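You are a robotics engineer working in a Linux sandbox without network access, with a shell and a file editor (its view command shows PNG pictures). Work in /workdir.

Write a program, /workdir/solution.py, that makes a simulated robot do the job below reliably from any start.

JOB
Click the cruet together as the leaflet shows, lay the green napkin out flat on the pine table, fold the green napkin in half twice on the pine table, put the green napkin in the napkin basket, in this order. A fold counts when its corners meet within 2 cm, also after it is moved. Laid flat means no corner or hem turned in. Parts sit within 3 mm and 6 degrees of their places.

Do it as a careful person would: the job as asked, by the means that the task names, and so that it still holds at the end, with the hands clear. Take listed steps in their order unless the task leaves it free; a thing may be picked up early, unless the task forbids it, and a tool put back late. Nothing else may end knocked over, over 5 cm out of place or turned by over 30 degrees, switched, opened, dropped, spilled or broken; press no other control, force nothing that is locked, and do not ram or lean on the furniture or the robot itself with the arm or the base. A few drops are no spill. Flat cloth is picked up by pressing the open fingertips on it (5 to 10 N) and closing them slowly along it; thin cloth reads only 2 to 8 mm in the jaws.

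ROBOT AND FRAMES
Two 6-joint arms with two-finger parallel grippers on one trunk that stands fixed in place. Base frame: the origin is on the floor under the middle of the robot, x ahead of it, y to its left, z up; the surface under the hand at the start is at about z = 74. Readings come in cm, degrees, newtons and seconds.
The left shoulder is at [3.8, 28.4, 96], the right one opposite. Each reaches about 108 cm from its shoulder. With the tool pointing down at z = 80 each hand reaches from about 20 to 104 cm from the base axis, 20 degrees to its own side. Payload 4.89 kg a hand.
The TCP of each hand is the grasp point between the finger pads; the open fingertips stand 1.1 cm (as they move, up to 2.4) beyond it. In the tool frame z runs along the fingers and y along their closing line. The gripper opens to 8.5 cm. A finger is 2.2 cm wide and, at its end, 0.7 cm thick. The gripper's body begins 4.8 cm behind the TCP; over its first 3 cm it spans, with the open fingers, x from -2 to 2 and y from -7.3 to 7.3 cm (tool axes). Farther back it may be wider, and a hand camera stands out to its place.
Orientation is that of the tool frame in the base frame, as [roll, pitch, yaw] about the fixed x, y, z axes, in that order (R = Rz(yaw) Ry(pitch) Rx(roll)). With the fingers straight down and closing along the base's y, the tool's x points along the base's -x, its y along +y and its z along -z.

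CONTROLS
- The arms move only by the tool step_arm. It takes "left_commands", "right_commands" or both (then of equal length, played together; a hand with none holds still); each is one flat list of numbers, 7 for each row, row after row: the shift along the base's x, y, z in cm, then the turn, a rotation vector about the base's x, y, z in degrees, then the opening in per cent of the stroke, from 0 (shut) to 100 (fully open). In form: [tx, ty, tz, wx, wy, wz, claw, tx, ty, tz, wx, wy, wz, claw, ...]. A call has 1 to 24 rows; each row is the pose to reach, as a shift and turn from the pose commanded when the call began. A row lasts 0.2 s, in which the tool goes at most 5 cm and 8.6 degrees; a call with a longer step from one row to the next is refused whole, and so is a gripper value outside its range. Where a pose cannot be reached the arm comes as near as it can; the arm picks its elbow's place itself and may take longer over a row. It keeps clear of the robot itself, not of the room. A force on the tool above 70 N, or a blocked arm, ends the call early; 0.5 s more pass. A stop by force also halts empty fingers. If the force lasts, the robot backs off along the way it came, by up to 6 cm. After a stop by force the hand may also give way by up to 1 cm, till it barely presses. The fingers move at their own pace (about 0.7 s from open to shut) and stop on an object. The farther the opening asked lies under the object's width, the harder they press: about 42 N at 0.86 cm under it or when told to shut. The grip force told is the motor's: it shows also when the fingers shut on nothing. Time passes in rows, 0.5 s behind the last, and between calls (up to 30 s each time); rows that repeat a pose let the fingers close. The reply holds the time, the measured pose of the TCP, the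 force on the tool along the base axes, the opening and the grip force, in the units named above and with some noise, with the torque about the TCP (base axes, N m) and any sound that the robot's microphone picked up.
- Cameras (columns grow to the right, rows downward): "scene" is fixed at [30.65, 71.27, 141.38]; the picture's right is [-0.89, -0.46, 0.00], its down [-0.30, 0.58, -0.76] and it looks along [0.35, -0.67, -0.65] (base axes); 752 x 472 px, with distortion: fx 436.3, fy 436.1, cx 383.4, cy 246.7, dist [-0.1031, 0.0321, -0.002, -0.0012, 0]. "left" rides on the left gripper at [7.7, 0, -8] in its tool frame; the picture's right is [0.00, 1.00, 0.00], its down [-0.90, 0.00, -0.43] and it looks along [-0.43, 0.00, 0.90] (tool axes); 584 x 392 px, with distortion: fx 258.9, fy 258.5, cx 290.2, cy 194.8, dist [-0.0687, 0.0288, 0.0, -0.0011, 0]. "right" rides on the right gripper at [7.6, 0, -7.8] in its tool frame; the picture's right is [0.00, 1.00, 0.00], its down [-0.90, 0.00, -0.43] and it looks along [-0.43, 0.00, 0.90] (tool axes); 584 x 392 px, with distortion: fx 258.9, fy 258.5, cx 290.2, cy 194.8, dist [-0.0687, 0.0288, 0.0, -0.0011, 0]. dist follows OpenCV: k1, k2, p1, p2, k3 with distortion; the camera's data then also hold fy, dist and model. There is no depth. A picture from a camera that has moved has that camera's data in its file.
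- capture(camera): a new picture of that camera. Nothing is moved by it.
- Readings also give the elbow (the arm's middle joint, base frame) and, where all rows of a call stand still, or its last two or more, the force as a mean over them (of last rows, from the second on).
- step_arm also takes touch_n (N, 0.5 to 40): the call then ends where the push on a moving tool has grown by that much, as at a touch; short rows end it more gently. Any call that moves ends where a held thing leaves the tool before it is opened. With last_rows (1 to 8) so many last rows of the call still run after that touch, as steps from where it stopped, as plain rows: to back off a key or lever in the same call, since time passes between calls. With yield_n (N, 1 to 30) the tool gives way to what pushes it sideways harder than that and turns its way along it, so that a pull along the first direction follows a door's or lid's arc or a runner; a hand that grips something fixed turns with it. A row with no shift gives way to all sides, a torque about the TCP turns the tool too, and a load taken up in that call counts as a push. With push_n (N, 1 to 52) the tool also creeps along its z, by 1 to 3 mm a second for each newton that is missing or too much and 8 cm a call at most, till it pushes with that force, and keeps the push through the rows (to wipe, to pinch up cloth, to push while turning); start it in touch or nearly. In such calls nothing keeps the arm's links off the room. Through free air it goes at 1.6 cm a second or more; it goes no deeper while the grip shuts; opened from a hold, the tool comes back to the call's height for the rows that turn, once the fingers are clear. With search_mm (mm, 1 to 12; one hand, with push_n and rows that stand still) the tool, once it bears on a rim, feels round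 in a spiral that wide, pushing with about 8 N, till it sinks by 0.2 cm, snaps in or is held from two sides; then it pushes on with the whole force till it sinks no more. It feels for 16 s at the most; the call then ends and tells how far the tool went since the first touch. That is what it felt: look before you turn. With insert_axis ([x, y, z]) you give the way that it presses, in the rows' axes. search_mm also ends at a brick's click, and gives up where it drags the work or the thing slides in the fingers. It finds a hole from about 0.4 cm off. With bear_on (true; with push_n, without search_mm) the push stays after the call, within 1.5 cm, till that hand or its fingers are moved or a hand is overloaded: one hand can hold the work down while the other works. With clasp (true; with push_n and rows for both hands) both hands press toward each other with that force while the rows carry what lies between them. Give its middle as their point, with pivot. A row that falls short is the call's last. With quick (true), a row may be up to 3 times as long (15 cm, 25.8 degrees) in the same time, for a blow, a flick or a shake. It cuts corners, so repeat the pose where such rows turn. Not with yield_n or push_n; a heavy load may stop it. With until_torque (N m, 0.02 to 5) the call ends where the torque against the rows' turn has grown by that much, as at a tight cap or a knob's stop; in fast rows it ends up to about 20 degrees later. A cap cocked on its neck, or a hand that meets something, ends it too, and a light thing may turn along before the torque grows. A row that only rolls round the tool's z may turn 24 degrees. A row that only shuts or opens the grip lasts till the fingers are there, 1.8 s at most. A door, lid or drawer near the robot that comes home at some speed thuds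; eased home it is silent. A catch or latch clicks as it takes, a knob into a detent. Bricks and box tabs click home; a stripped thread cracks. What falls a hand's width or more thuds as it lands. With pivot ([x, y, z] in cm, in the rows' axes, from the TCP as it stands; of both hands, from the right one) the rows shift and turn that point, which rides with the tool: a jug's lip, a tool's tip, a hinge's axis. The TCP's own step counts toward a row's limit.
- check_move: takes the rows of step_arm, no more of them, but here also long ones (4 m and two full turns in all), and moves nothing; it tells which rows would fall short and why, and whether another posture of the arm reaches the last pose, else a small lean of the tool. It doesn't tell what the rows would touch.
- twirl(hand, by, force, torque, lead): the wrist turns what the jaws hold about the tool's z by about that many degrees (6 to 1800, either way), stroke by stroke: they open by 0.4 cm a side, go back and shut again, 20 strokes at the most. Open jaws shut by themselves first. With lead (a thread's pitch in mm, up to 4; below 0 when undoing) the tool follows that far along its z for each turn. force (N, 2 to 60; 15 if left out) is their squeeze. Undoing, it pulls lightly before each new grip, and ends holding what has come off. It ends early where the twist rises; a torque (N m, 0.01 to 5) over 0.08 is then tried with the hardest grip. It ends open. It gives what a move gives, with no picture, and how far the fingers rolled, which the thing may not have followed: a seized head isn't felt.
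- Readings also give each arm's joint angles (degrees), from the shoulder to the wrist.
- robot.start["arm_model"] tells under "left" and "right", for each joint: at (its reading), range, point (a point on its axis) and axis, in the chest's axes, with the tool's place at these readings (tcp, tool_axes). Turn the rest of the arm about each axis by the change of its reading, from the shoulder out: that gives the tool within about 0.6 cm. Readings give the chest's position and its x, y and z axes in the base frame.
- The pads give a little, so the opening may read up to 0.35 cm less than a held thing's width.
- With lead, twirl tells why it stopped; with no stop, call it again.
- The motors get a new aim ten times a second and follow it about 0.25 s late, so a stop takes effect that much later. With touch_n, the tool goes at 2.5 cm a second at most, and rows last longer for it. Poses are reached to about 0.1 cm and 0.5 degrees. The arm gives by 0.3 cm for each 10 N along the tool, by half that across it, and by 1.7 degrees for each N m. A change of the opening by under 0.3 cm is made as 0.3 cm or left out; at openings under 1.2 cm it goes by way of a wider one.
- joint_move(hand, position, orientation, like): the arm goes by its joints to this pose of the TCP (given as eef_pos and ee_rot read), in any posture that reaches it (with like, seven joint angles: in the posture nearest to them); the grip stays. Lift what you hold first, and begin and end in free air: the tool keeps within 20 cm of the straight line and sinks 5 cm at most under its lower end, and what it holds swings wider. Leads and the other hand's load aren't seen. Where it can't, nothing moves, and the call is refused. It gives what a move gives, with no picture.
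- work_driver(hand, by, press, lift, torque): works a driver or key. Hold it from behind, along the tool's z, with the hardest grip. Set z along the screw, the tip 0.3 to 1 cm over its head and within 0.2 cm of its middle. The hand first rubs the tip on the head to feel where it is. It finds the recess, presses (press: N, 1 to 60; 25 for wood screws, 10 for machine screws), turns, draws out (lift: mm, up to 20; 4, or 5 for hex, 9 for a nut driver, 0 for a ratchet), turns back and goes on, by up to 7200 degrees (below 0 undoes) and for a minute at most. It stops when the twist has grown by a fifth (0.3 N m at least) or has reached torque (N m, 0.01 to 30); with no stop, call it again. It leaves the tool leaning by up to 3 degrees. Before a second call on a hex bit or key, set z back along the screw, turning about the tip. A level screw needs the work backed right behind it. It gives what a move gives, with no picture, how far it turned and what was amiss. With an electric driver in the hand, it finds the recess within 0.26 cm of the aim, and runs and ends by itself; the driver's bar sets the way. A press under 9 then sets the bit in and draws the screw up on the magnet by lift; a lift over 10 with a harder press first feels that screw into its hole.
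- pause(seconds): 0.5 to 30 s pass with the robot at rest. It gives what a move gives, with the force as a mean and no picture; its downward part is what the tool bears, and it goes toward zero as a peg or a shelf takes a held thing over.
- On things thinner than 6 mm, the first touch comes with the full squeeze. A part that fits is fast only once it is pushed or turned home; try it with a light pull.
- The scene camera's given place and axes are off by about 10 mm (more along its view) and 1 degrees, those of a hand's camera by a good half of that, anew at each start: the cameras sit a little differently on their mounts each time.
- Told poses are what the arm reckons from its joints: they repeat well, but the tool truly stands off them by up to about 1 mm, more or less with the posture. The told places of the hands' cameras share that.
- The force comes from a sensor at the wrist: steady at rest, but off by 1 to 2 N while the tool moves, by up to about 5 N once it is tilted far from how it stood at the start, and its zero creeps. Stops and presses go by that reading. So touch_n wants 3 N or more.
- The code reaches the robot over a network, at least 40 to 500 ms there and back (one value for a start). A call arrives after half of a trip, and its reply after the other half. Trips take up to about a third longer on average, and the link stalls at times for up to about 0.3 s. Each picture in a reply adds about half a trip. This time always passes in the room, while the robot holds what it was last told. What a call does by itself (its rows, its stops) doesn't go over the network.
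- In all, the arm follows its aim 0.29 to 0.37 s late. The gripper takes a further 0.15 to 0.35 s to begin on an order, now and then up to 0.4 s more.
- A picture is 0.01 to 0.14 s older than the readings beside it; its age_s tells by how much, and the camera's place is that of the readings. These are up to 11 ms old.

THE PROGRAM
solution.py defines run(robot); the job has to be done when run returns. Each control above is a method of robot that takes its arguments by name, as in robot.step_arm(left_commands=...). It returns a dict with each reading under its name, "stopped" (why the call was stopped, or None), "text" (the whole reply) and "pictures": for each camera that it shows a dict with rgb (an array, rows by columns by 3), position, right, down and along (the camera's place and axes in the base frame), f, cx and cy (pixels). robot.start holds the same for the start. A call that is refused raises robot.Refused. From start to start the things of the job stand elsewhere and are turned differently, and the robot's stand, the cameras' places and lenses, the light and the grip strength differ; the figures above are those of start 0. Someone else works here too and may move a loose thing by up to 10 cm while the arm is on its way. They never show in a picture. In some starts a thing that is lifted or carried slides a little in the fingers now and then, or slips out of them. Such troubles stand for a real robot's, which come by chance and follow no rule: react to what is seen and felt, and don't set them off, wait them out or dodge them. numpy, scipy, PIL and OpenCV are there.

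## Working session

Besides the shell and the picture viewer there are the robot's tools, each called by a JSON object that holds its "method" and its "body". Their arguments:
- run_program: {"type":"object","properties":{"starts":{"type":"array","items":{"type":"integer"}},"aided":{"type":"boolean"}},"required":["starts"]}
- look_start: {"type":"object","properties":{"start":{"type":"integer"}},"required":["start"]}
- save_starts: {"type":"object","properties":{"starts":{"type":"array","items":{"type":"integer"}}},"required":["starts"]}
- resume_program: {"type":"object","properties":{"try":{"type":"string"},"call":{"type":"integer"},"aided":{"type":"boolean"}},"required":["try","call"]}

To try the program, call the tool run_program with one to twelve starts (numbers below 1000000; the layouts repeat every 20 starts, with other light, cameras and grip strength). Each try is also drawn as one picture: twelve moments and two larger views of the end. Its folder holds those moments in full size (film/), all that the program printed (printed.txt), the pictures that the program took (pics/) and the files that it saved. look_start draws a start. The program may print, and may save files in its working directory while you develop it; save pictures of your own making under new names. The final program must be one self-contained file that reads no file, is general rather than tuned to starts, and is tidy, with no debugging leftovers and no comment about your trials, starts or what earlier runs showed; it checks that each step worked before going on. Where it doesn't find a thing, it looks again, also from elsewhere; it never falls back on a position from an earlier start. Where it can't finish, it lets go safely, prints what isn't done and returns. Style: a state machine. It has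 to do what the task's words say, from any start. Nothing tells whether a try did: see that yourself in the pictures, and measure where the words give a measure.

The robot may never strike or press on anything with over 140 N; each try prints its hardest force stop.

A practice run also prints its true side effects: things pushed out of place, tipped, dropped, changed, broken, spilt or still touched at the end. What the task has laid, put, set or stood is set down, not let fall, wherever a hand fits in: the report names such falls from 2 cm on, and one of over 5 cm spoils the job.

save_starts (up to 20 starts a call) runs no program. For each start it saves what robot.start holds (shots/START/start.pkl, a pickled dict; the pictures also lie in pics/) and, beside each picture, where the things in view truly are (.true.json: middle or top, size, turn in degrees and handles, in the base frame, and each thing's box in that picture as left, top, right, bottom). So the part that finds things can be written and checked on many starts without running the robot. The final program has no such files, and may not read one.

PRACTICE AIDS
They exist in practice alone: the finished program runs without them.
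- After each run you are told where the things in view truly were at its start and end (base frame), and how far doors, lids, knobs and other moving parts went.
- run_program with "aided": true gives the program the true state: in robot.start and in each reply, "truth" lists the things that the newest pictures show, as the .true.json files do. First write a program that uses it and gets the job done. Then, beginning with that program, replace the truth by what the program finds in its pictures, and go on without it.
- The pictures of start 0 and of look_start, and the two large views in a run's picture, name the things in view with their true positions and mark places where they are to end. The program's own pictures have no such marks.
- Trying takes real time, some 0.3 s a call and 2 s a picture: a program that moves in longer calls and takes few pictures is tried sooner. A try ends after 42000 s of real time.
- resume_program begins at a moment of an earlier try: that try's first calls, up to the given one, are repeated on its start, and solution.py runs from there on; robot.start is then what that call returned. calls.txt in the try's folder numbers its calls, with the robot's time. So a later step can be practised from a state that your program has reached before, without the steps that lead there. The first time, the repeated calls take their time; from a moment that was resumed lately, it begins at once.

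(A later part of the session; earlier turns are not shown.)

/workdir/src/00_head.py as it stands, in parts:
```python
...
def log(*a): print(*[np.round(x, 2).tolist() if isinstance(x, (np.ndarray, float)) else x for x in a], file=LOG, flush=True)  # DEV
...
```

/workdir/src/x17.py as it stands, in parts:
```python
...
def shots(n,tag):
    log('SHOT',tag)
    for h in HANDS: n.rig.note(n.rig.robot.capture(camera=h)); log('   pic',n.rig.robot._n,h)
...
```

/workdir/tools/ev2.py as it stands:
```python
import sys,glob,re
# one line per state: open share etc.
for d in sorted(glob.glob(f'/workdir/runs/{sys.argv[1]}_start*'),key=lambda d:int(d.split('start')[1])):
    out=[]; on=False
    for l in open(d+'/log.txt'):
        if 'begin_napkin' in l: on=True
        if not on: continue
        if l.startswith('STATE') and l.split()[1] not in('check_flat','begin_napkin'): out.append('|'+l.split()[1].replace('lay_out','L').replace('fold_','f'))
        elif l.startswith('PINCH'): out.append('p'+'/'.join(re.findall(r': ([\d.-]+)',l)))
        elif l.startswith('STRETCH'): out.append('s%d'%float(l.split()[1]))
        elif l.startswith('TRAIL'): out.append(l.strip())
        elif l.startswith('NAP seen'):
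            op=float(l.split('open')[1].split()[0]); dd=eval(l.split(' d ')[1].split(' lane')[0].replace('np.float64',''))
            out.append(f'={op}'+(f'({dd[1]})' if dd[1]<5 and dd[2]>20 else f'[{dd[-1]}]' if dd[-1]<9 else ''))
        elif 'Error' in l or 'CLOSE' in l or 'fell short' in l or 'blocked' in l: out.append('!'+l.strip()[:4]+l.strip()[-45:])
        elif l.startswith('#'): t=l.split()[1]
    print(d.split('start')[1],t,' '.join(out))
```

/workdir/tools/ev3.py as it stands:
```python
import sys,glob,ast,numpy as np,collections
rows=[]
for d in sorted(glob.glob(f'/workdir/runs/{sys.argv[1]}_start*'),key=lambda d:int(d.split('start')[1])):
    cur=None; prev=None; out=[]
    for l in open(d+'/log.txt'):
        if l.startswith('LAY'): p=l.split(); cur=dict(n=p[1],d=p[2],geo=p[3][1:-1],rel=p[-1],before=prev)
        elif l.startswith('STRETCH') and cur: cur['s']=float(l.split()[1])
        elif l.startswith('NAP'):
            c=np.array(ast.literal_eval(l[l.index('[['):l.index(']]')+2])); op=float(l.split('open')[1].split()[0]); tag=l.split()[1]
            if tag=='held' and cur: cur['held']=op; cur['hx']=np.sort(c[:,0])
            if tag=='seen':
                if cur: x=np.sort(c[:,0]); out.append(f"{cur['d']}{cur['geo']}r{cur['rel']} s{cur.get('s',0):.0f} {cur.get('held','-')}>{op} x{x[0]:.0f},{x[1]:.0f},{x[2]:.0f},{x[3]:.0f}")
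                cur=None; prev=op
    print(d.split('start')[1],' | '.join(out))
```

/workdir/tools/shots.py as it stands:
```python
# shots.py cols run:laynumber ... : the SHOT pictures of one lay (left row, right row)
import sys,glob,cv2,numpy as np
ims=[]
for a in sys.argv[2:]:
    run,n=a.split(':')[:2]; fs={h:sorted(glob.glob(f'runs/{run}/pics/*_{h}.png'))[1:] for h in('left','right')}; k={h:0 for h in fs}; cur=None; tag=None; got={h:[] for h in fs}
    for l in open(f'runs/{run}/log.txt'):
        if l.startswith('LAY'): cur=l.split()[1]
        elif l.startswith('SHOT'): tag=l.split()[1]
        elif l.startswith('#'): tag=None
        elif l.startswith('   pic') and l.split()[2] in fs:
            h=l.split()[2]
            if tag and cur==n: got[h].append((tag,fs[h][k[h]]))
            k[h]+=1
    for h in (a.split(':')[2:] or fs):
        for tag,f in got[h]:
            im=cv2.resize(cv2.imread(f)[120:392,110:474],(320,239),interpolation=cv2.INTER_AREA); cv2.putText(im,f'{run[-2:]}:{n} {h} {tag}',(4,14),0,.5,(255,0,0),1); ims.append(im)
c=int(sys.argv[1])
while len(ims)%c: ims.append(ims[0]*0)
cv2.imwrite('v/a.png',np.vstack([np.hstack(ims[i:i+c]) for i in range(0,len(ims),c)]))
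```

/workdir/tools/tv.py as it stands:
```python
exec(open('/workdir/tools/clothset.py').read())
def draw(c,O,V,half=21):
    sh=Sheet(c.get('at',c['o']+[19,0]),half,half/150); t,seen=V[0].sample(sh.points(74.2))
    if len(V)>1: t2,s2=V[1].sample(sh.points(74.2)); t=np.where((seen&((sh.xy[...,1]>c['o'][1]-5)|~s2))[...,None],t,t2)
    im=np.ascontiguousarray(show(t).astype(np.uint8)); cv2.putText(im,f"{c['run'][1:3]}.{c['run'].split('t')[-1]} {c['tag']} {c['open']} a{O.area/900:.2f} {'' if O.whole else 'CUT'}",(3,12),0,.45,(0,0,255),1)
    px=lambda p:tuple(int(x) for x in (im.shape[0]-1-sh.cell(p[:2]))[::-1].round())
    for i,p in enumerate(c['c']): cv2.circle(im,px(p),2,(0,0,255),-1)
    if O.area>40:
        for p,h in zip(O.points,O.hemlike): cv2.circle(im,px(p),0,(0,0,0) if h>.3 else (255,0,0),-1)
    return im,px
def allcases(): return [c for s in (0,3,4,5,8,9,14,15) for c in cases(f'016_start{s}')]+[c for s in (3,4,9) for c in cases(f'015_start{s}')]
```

View /workdir/v/a.png

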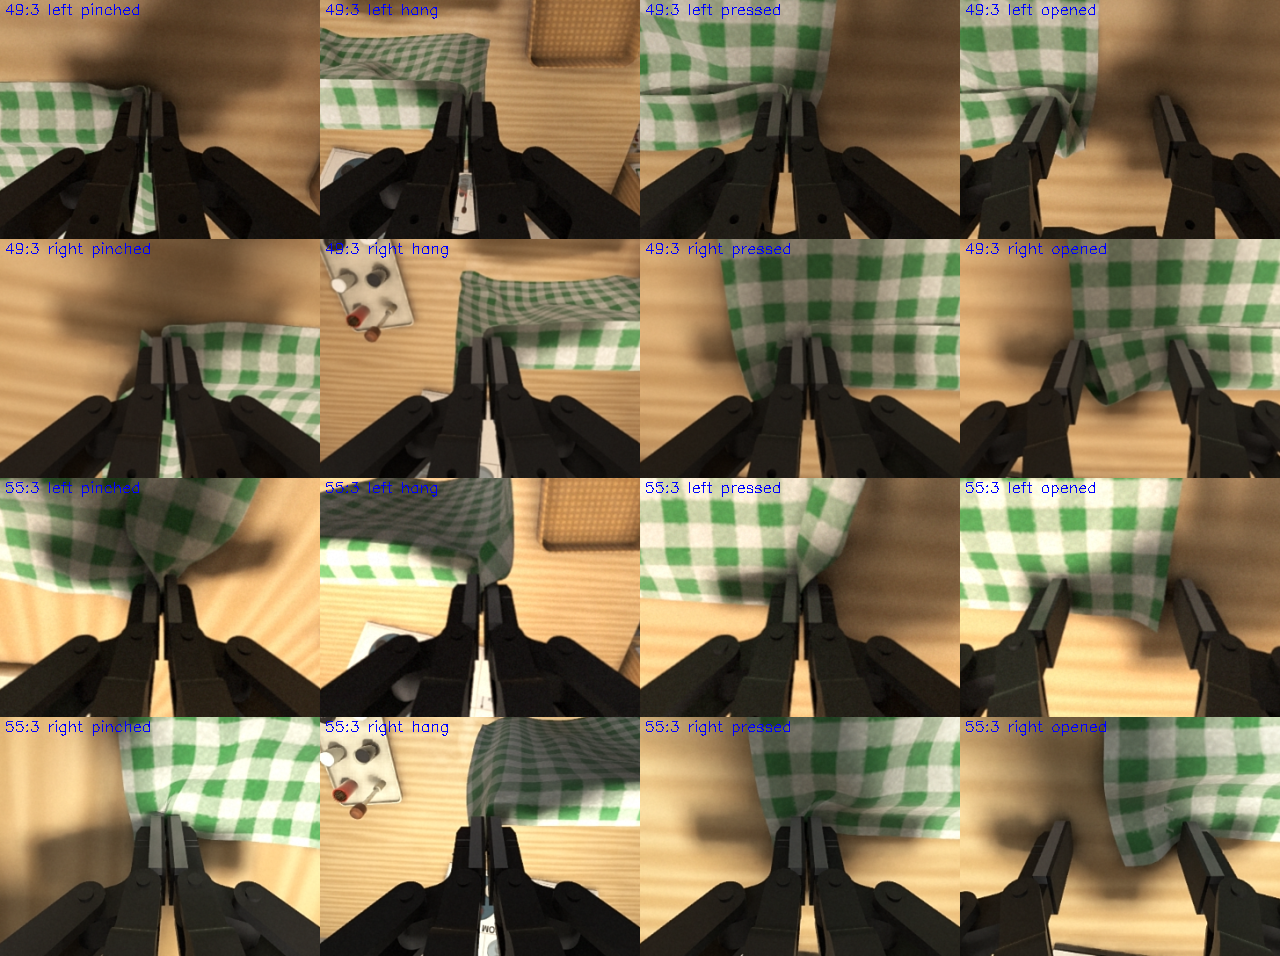

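```bash
cd /workdir
python3 tools/ev2.py 022 | sed 's/ s[0-9]* / /g' | cut -c1-420; awk '/STATE fold_once/,0' runs/022_start55/log.txt | grep -E "^(NAP|STATE|PINCH|FOLDED|VAR|   pic)" | cut -c1-190; grep VAR runs/022_start55/log.txt
```

```text
40 t=513.8 =0.38 |L p0.2/0.2 =0.57 |L p0.2/0.16 =0.59 |L p0.16/0.2 =0.77 |L p0.16/0.0 p0.2 =0.74 |L p0.2/0.2 =0.34 |L p0.0/0.2 p0.08 =0.76 |L p0.2/0.2 =0.78 |L p0.2/0.2 =0.78
43 t=515.7 =0.38 |L p0.18/0.18 !TOO ray([74.5       , -5.71389488, 76.63341667])] =0.62 |L p0.0/0.18 p0.15 =0.75 |L p0.15/0.15 =0.81 |L p0.0/0.18 p0.15 =0.76 |L p0.0/0.18 p0.63 p0.0 =0.7 |L p0.0/0.18 p0.78 TRAIL ['right'] =0.33 |L p0.37/1.33 =0.63 |L p0.0/0.0 p0.15/0.18 =0.74
44 t=499.4 =0.38 |L p0.6/0.36 p0.36/0.44 p0.24/0.4 =0.34 |L p0.16/0.28 !TOO ([ 68.5       , -15.73243176,  76.63341667])] =0.54 |L p0.0/0.2 p0.48 p0.36 =0.61 |L p0.16/0.2 =0.75 |L p0.16/0.2 =0.73 |L p0.16/0.0 p0.2 =0.67 |L p0.08/0.6 p0.36 p0.32 =0.59
45 t=492.0 =0.38 |L p0.2/0.16 !TOO ray([41.5       , -7.67526329, 76.63341667])] =0.68 |L p0.2/0.2 =0.7 |L p0.2/0.2 =0.77 |L p0.0/0.2 p0.2 =0.82 |L p0.16/0.0 p0.2 TRAIL ['right'] =0.33 |L p0.16/0.24 =0.57 |L p0.0/0.2 p0.72 p0.24 =0.69
47 t=499.0 =0.38 |L p0.19/0.19 =0.58 |L p0.0/0.16 p0.19 =0.67 |L p0.0/0.16 p0.48 p0.24 =0.63 |L p0.0/0.19 p0.19 =0.72 |L p0.19/0.19 =0.71 |L p0.19/0.19 =0.79 |L p0.0/0.08 p0.16 =0.75
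48 t=507.8 =0.38 |L p0.51/0.47 p0.35/0.43 p0.35/0.23 =0.34 |L p0.35/0.2 p0.35 !TOO ([ 48.5       , -21.55820451,  85.38341667])] TRAIL ['left', 'right'] =0.37 |L p0.2/0.2 =0.43 |L p0.0/0.2 p0.23 =0.42 |L p0.16/0.16 =0.67 |L p0.0/0.16 p0.23 =0.67 |L p0.0/0.16 p0.2 =0.57
49 t=489.3 =0.38 |L p0.2/0.2 =0.49 |L p0.2/0.0 p0.2 =0.69 |L p0.15/0.15 =0.82 |L p0.0/0.15 p0.2 =0.78 |L p0.2/0.2 =0.73 |L p0.0/0.12 p0.2 !TOO ([ 74.25      , -22.77509764,  76.63341667])] =0.78 |L p0.2/0.2 =0.79 |L p0.2/0.2 =0.78
54 t=547.6 =0.38 |L p0.21/0.21 !TOO ray([41.5       , -7.75124358, 76.63341667])] =0.69 |L p0.17/0.0 p0.21 =0.75 |L p0.17/0.0 p0.61 p0.17 =0.59 |L p0.17/0.0 p0.17 =0.63 |L p0.23/0.0 p0.63 p0.67 TRAIL ['left'] =0.26 |L |shake_out p0.23 TRAIL ['right'] =0.29 |L p0.53/0.17 p0.53 p0.32 =0.44
55 t=447.0 =0.38 |L p0.2/0.6 p0.2 =0.49 |L p0.15/0.15 =0.79 |L p0.2/0.2 =0.79 |L p0.15/0.15 =0.96 |fonce p0.2/0.2 =0.51(3.1) |fagain p0.24 =0.28[5.1] |stow p0.43 p0.43 =0.23[6.0]
56 t=543.1 =0.38 |L p0.2/0.16 !TOO ([ 89.5       , -20.25384719,  76.63341667])] =0.49 |L p0.0/0.16 p0.0 p0.2 =0.82 |L p0.0/1.15 p0.16 =0.84 |L p0.0/0.07 p0.16 =0.79 |L p0.2/0.2 =0.64 |L p0.07/0.23 TRAIL ['right'] =0.32 |L p0.2/0.0 p0.0 p0.43 !TOO ([ 69.51135186, -26.77889747, 105.36883271])] =0.31 |L |shake_out p0.29 TRAIL ['right'] =0.15[7.8] |L |shake_out p0.56 p0.68 p0.4 TRAIL ['right'] =0.14[7.4]
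58 t=493.9 =0.33 |L p0.17/0.17 =0.37 |L p0.17/0.17 =0.63 |L p0.17/0.0 p0.21 =0.69 |L p0.0/0.21 p0.48 p0.53 =0.64 |L p0.21/0.21 =0.68 |L p0.21/0.21 =0.58
59 t=478.4 =0.38 |L p0.19/0.16 TRAIL ['left'] =0.28 |L p0.49/0.49 p0.32/0.19 =0.4 |L p0.24/0.0 p0.59 =0.32 |L |shake_out p0.24 TRAIL ['right'] =0.29 |L p0.27/0.24 =0.24 |L p0.24/0.16 =0.36 |L p0.19/0.08 TRAIL ['left'] =0.31 |L p0.57/0.59 p0.32/0.27 !TOO ([ 48.5       , -11.19426404,  93.38341667])] TRAIL ['left', 'right'] !#239.4] F[0.5, -6.3, -1.0] w2.97 g0.0  fell short =0.46
STATE fold_once
PINCH {'left': 0.2, 'right': 0.2}
   pic 176 left
   pic 177 right
NAP seen [[13.7, -14.7, 0.1], [15.4, 12.8, 0.1], [13.1, 14.9, 0.1], [13.2, -14.2, 0.1]] top 1.7 open 0.51 d [0.7, 3.1, 27.1, 27.6, 29.1, 29.6] lane [36.5, -5.7]
FOLDED? [29.63, 14.89] [29.75, 15.19] 0.99
STATE fold_again
PINCH {'right': 0.24}
   pic 186 scene
NAP gathered [[13.2, -11.9, 0.1], [14.8, 10.2, 0.1], [12.1, 12.0, 0.1], [13.3, -10.9, 0.2]] top 4.8 open 0.41 d [1.0, 3.2, 21.2, 22.2, 22.9, 23.9] lane [36.5, -5.7]
   pic 188 scene
NAP hanging [[12.4, -19.2, 2.6], [12.1, -17.3, 4.5], [7.9, -14.2, 3.9], [14.3, -18.6, 3.6]] top 17.0 open 0.12 d [2.2, 2.7, 2.7, 5.3, 6.9, 7.8] lane [36.5, -5.7]
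   pic 193 left
   pic 194 right
NAP seen [[11.2, -1.3, 1.3], [10.9, 0.9, 1.9], [8.1, 1.1, 0.1], [13.0, 0.2, 1.4]] top 3.5 open 0.28 d [2.3, 2.3, 2.3, 3.3, 4.1, 5.1] lane [36.5, -5.7]
FOLDED? [15.49, 14.53] [17.49, 15.8] 0.84
STATE stow
PINCH {'left': 0.43}
PINCH {'left': 0.43}
   pic 209 scene
NAP gathered [[12.1, 3.0, 2.5], [12.0, 4.5, 1.9], [9.7, 1.5, 0.1], [14.9, 4.8, 1.3]] top 6.1 open 0.16 d [1.6, 3.0, 3.5, 3.7, 4.2, 6.3] lane [36.5, -5.7]
   pic 211 scene
NAP hanging [[8.8, 11.8, 9.7], [8.4, 12.3, 10.6], [7.1, 15.2, 6.3], [11.3, 13.6, 11.7]] top 21.3 open 0.11 d [1.1, 3.4, 3.7, 5.1, 5.3, 7.0] lane [36.5, -5.7]
   pic 216 left
   pic 217 right
NAP seen [[8.2, 30.5, 1.7], [7.6, 30.8, 1.9], [6.2, 28.5, 0.7], [10.5, 32.7, 0.8]] top 5.9 open 0.23 d [0.7, 2.9, 3.0, 3.3, 3.6, 6.0] lane [36.5, -5.7]
FOLDED? [15.18, 12.64] [16.07, 13.93] 0.86
VAR {'on1': 0, 'span': 6.5, 'force': 8, 'shallow': False, 'height': 1, 'lean': 0, 'on2': 4, 'stow': (-0.8, 6.5, 0), 'k': 8, 'n': 0}
```

```bash
cd /workdir && grep -B22 -m1 "PINCH {'left': 0.0}" runs/022_start43/log.txt | cut -c1-200 | grep -v pic; echo; grep -B8 -A7 -m1 "PINCH {'left': 0.6" runs/022_start44/log.txt | cut -c1-200; echo; awk '/STATE stow/,0' runs/022_start55/log.txt | head -16 | cut -c1-150
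```

```text
LAY 4 A (3.2, 4.5, 1.2) 1
#180 t=313.3 l [55.92, 11.53, 88.18] F[-0.2, 0.8, 0.1] w4.51 g0.1 r [55.58, -19.56, 88.24] F[-0.1, -0.4, 0.4] w4.51 g0.1   
#181 t=315.0 l [55.87, 4.56, 81.08] F[-0.2, 0.5, 0.6] w4.51 g0.0 r [55.65, -12.55, 81.13] F[0.0, -0.9, 0.2] w4.51 g0.1   
#182 t=317.7 l [55.86, 4.58, 76.46] F[0.4, 0.3, 0.6] w4.51 g0.1 r [55.68, -12.54, 76.45] F[0.3, -0.2, 0.4] w4.51 g0.1 touch_n  
#183 t=319.1 l [55.9, 4.5, 76.31] F[-1.9, 0.7, 8.4] w4.59 g1.7 r [55.71, -12.53, 76.32] F[-2.0, -0.3, 9.5] w4.55 g1.4 push_n  
#184 t=323.0 l [55.92, 4.46, 76.55] F[-0.1, -2.5, 6.9] w0.59 g1.8 r [55.75, -12.35, 76.56] F[-0.5, 3.1, 6.1] w0.63 g2.7 push_n  
#185 t=324.7 l [55.91, 4.49, 76.52] F[-0.6, -1.2, 6.8] w0.0 g18.6 r [55.75, -12.36, 76.55] F[-0.5, 2.5, 8.4] w0.18 g29.8   
#186 t=325.6 l [55.89, 4.58, 77.14] F[-0.1, 0.7, -0.4] w0.0 g19.0 r [55.69, -12.47, 77.15] F[-0.1, -0.1, -0.3] w0.18 g29.6  stopped in row 3 (left hand): the held thing left the tool; the commanded p 
PINCH {'left': 0.0, 'right': 0.18}
#187 t=327.1 l [55.88, 4.57, 79.07] F[-0.1, 1.0, -0.6] w4.96 g0.2   
#188 t=329.1 l [55.89, 4.49, 76.46] F[-0.3, 0.5, -0.2] w4.96 g0.0 touch_n  
#189 t=330.4 l [55.91, 4.44, 76.19] F[-2.5, 0.7, 9.9] w5.03 g2.0 push_n  
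#190 t=334.5 l [55.92, 3.92, 76.54] F[-0.5, -16.9, 7.4] w0.78 g12.6 push_n  
#191 t=340.4 l [55.92, 3.92, 76.54] F[0.0, -16.6, 7.6] w0.78 g12.6   
#192 t=341.9 l [55.77, 3.68, 77.18] F[0.5, -14.5, -0.2] w0.63 g8.7   
PINCH {'left': 0.63}
#193 t=343.4 l [55.77, 4.76, 78.75] F[0.1, 0.4, -0.7] w5.51 g0.0   
#194 t=345.2 l [55.91, 4.56, 76.34] F[-0.7, -0.2, 0.2] w5.51 g0.1 touch_n  
#195 t=346.5 l [55.9, 4.56, 76.11] F[-1.6, 0.1, 9.1] w5.59 g1.8 push_n  
#196 t=351.0 l [55.92, 4.38, 76.61] F[0.2, -4.2, 8.1] w0.67 g5.9 push_n  
#197 t=356.9 l [55.92, 4.38, 76.61] F[-0.3, -3.9, 8.3] w0.63 g5.5   
#198 t=357.9 l [55.86, 4.51, 77.19] F[-0.4, 0.1, -0.3] w0.0 g15.8  stopped in row 3 (left hand): the held thing left the tool; the commanded p 
PINCH {'left': 0.0}

LAY 0 D (3.2, 4.5, 1.2) 0
#60 t=101.4 l [28.35, 5.38, 88.16] F[0.8, -0.2, 0.0] w4.52 g0.2 r [49.51, -14.17, 88.17] F[0.6, -0.1, 0.1] w4.52 g0.1   
#61 t=103.1 l [33.45, 0.66, 81.15] F[-0.1, -0.2, -0.3] w4.52 g0.0 r [44.37, -9.4, 81.14] F[0.1, 0.0, 0.1] w4.52 g0.0   
#62 t=105.9 l [33.48, 0.61, 76.46] F[0.0, -1.2, -0.2] w4.52 g0.0 r [44.33, -9.41, 76.45] F[-0.1, 0.5, 0.7] w4.52 g0.1 touch_n  
#63 t=107.2 l [33.51, 0.58, 76.28] F[-1.3, 0.7, 10.4] w4.6 g1.6 r [44.38, -9.41, 76.26] F[-1.0, -0.9, 8.1] w4.56 g1.3 push_n  
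#64 t=111.6 l [33.79, 0.43, 76.55] F[4.1, -2.0, 19.8] w0.68 g6.1 r [44.15, -9.24, 76.54] F[-5.2, 4.6, 2.8] w0.4 g6.3 push_n  
#65 t=117.6 l [33.75, 0.44, 76.57] F[7.0, -7.1, 0.9] w0.68 g5.4 r [44.16, -9.22, 76.52] F[-7.9, 3.9, 11.5] w0.4 g6.7   
#66 t=119.1 l [33.77, 0.48, 77.47] F[4.8, -4.5, -0.7] w0.6 g4.9 r [44.04, -9.15, 77.13] F[-5.0, 4.0, 0.3] w0.36 g4.4   
PINCH {'left': 0.6, 'right': 0.36}
#67 t=120.7 l [33.27, 0.79, 79.14] F[0.2, -1.4, -0.6] w5.0 g0.1 r [44.45, -9.54, 78.96] F[-0.4, 0.2, -0.2] w5.04 g0.1   
#68 t=122.7 l [33.44, 0.66, 76.41] F[0.1, -0.5, 0.3] w5.0 g0.1 r [44.36, -9.4, 76.37] F[-0.3, 0.1, 0.3] w5.04 g0.0 touch_n  
#69 t=124.1 l [33.49, 0.58, 76.18] F[-1.4, 0.5, 9.6] w5.08 g2.0 r [44.42, -9.37, 76.17] F[-1.5, -1.4, 10.1] w5.08 g1.3 push_n  
#70 t=129.2 l [33.75, 0.46, 76.75] F[4.9, -2.7, 7.7] w0.68 g14.7 r [44.24, -9.27, 76.51] F[-3.0, 2.5, 6.1] w0.48 g6.2 push_n  
#71 t=135.2 l [33.75, 0.46, 76.75] F[4.9, -2.8, 7.6] w0.68 g13.8 r [44.24, -9.27, 76.51] F[-3.1, 2.6, 5.9] w0.48 g6.0   
#72 t=136.6 l [33.76, 0.5, 77.38] F[4.2, -3.9, -0.4] w0.36 g4.4 r [44.11, -9.23, 77.16] F[-4.3, 3.4, 0.1] w0.44 g4.6   
PINCH {'left': 0.36, 'right': 0.44}

STATE stow
#195 t=393.1 r [47.96, -52.0, 105.99] F[0.0, 1.2, -0.1] w8.48 g0.1   
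#196 t=394.9 l [53.76, 4.04, 87.77] F[-0.2, -1.1, 1.9] w6.52 g0.1   
#197 t=396.5 l [53.73, 4.02, 80.77] F[0.1, -0.7, 1.3] w6.52 g0.1   
#198 t=399.2 l [53.79, 4.02, 76.05] F[0.7, -1.1, 2.0] w6.52 g0.0 touch_n  
#199 t=400.6 l [53.8, 3.99, 75.94] F[-0.7, -0.2, 7.7] w6.57 g1.7 push_n  
#200 t=404.5 l [53.84, 3.99, 76.64] F[1.2, -1.2, 7.4] w0.48 g7.8 push_n  
#201 t=410.5 l [53.84, 3.99, 76.64] F[1.1, -1.0, 7.3] w0.48 g8.4   
#202 t=411.9 l [53.79, 4.08, 77.26] F[0.6, -1.0, 0.3] w0.43 g7.2   
PINCH {'left': 0.43}
#203 t=413.5 l [53.82, 3.99, 78.63] F[0.6, -1.0, 0.9] w7.04 g0.1   
#204 t=415.5 l [53.79, 3.98, 75.95] F[0.1, -0.7, 1.8] w7.04 g0.7 touch_n  
#205 t=416.9 l [53.79, 3.91, 75.8] F[-0.5, -1.0, 5.5] w7.08 g0.7 push_n  
#206 t=422.3 l [53.82, 3.99, 76.63] F[-0.7, 0.0, 8.1] w0.52 g13.5 push_n  
#207 t=423.9 l [53.86, 3.98, 76.63] F[-0.9, -0.1, 8.2] w0.43 g36.6   
#208 t=425.3 l [53.87, 3.97, 77.25] F[0.1, -1.2, 1.0] w0.43 g36.7   
```

```bash
cd /workdir && cat > tools/pin.py <<'E'
# every pinch: height & force before closing, after stage 1, after stage 2
import sys,glob,re,collections,numpy as np
R=[]
for run in sys.argv[1:]:
  for d in sorted(glob.glob(f'/workdir/runs/{run}_start*')):
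    H=[]; geo=None
    for l in open(d+'/log.txt'):
        if l.startswith('#'): H.append({m[0]:(eval(m[1]),eval(m[2]),float(m[3]),float(m[4])) for m in re.findall(r'([lr]) (\[.*?\]) F(\[.*?\]) w([\d.-]+) g([\d.-]+)',l)})
        elif l.startswith('LAY'): geo=l.split()[3][1:-1]; first=True
        elif l.startswith('GRIPS'): sc=l.split()[2:4]; first=True; geo='3.2'
        elif l.startswith('PINCH') and geo:
            for h in H[-1]:
                if all(h in x for x in H[-5:]): a,b,c,e,f=(x[h] for x in H[-5:]); R.append((run,geo,first,h,b[2],b[0][2],b[1][2],c[2],c[1][2],e[2],f[2],f[3],sc))
            first=False
cl=lambda r:'miss' if r[10]<.025 else 'ok' if r[11]>10 else 'jam'
T=collections.defaultdict(collections.Counter)
for r in R: T[r[0],r[1],r[2]][cl(r)]+=1
for k in sorted(T): print(k,dict(T[k]))
for c in('ok','miss','jam'):
  for run in sys.argv[1:]:
    A=np.array([r[4:12] for r in R if cl(r)==c and r[0]==run]); print(c,run,len(A),'span z F | w1 F1 | w2 w3 g',np.median(A,0).round(2))
E
python3 tools/pin.py 021 022
```

```text
('021', '3.2', False) {'miss': 4, 'ok': 45, 'jam': 13}
('021', '3.2', True) {'ok': 172, 'miss': 9, 'jam': 16}
('022', '2.5', False) {'ok': 13}
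('022', '2.5', True) {'ok': 29, 'miss': 13}
('022', '3.2', False) {'jam': 16, 'miss': 3, 'ok': 19}
('022', '3.2', True) {'ok': 60, 'miss': 10, 'jam': 6}
('022', '4.6', False) {'ok': 15, 'jam': 6}
('022', '4.6', True) {'ok': 29, 'miss': 11, 'jam': 6}
ok 021 217 span z F | w1 F1 | w2 w3 g [ 4.52 76.36  2.1   0.48  7.    0.2   0.2  36.3 ]
ok 022 165 span z F | w1 F1 | w2 w3 g [ 4.56 76.32  8.3   0.52  7.3   0.2   0.2  36.6 ]
miss 021 13 span z F | w1 F1 | w2 w3 g [ 4.52 76.39  2.1   0.41  6.5   0.    0.   29.3 ]
miss 022 37 span z F | w1 F1 | w2 w3 g [ 4.52 76.4   8.4   0.48  6.9   0.    0.   29.  ]
jam 021 29 span z F | w1 F1 | w2 w3 g [ 4.55 76.37  2.4   0.67  7.4   0.64  0.49  5.6 ]
jam 022 34 span z F | w1 F1 | w2 w3 g [ 5.03 76.28  8.    0.63  7.2   0.63  0.48  4.45]
```

```bash
cd /workdir
python3 tools/seq.py 4 022_start55:4:8 022_start45:1:3 022_start54:1:3 && cp v/a.png v/b.png && grep FLAT runs/022_start55/log.txt | tail -1 && grep "NAP seen" runs/022_start55/log.txt | sed -n 5p | cut -c1-200; python3 -c "
import cv2,numpy as np,glob
fs=sorted(glob.glob('runs/022_start55/pics/*_left.png'))[-4:]
ims=[cv2.imread(f) for f in fs]
cv2.imwrite('v/c.png',np.vstack([np.hstack(ims[:2]),np.hstack(ims[2:])]))"
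```

```text
FLAT? 0.95 [28.92, 29.35] sides [28.29, 28.88, 28.04, 29.53] off [0.79, 0.63, 0.87, 0.43] ang [121.0, 126.0, 102.0, 124.0]
NAP seen [[39.2, -13.7, 0.1], [38.7, 14.6, 1.4], [9.4, 15.3, 0.1], [9.9, -13.5, 0.1]] top 1.4 open 0.96 d [28.3, 28.8, 29.3, 29.3, 40.3, 41.6] lane [36.5, -5.55]
```

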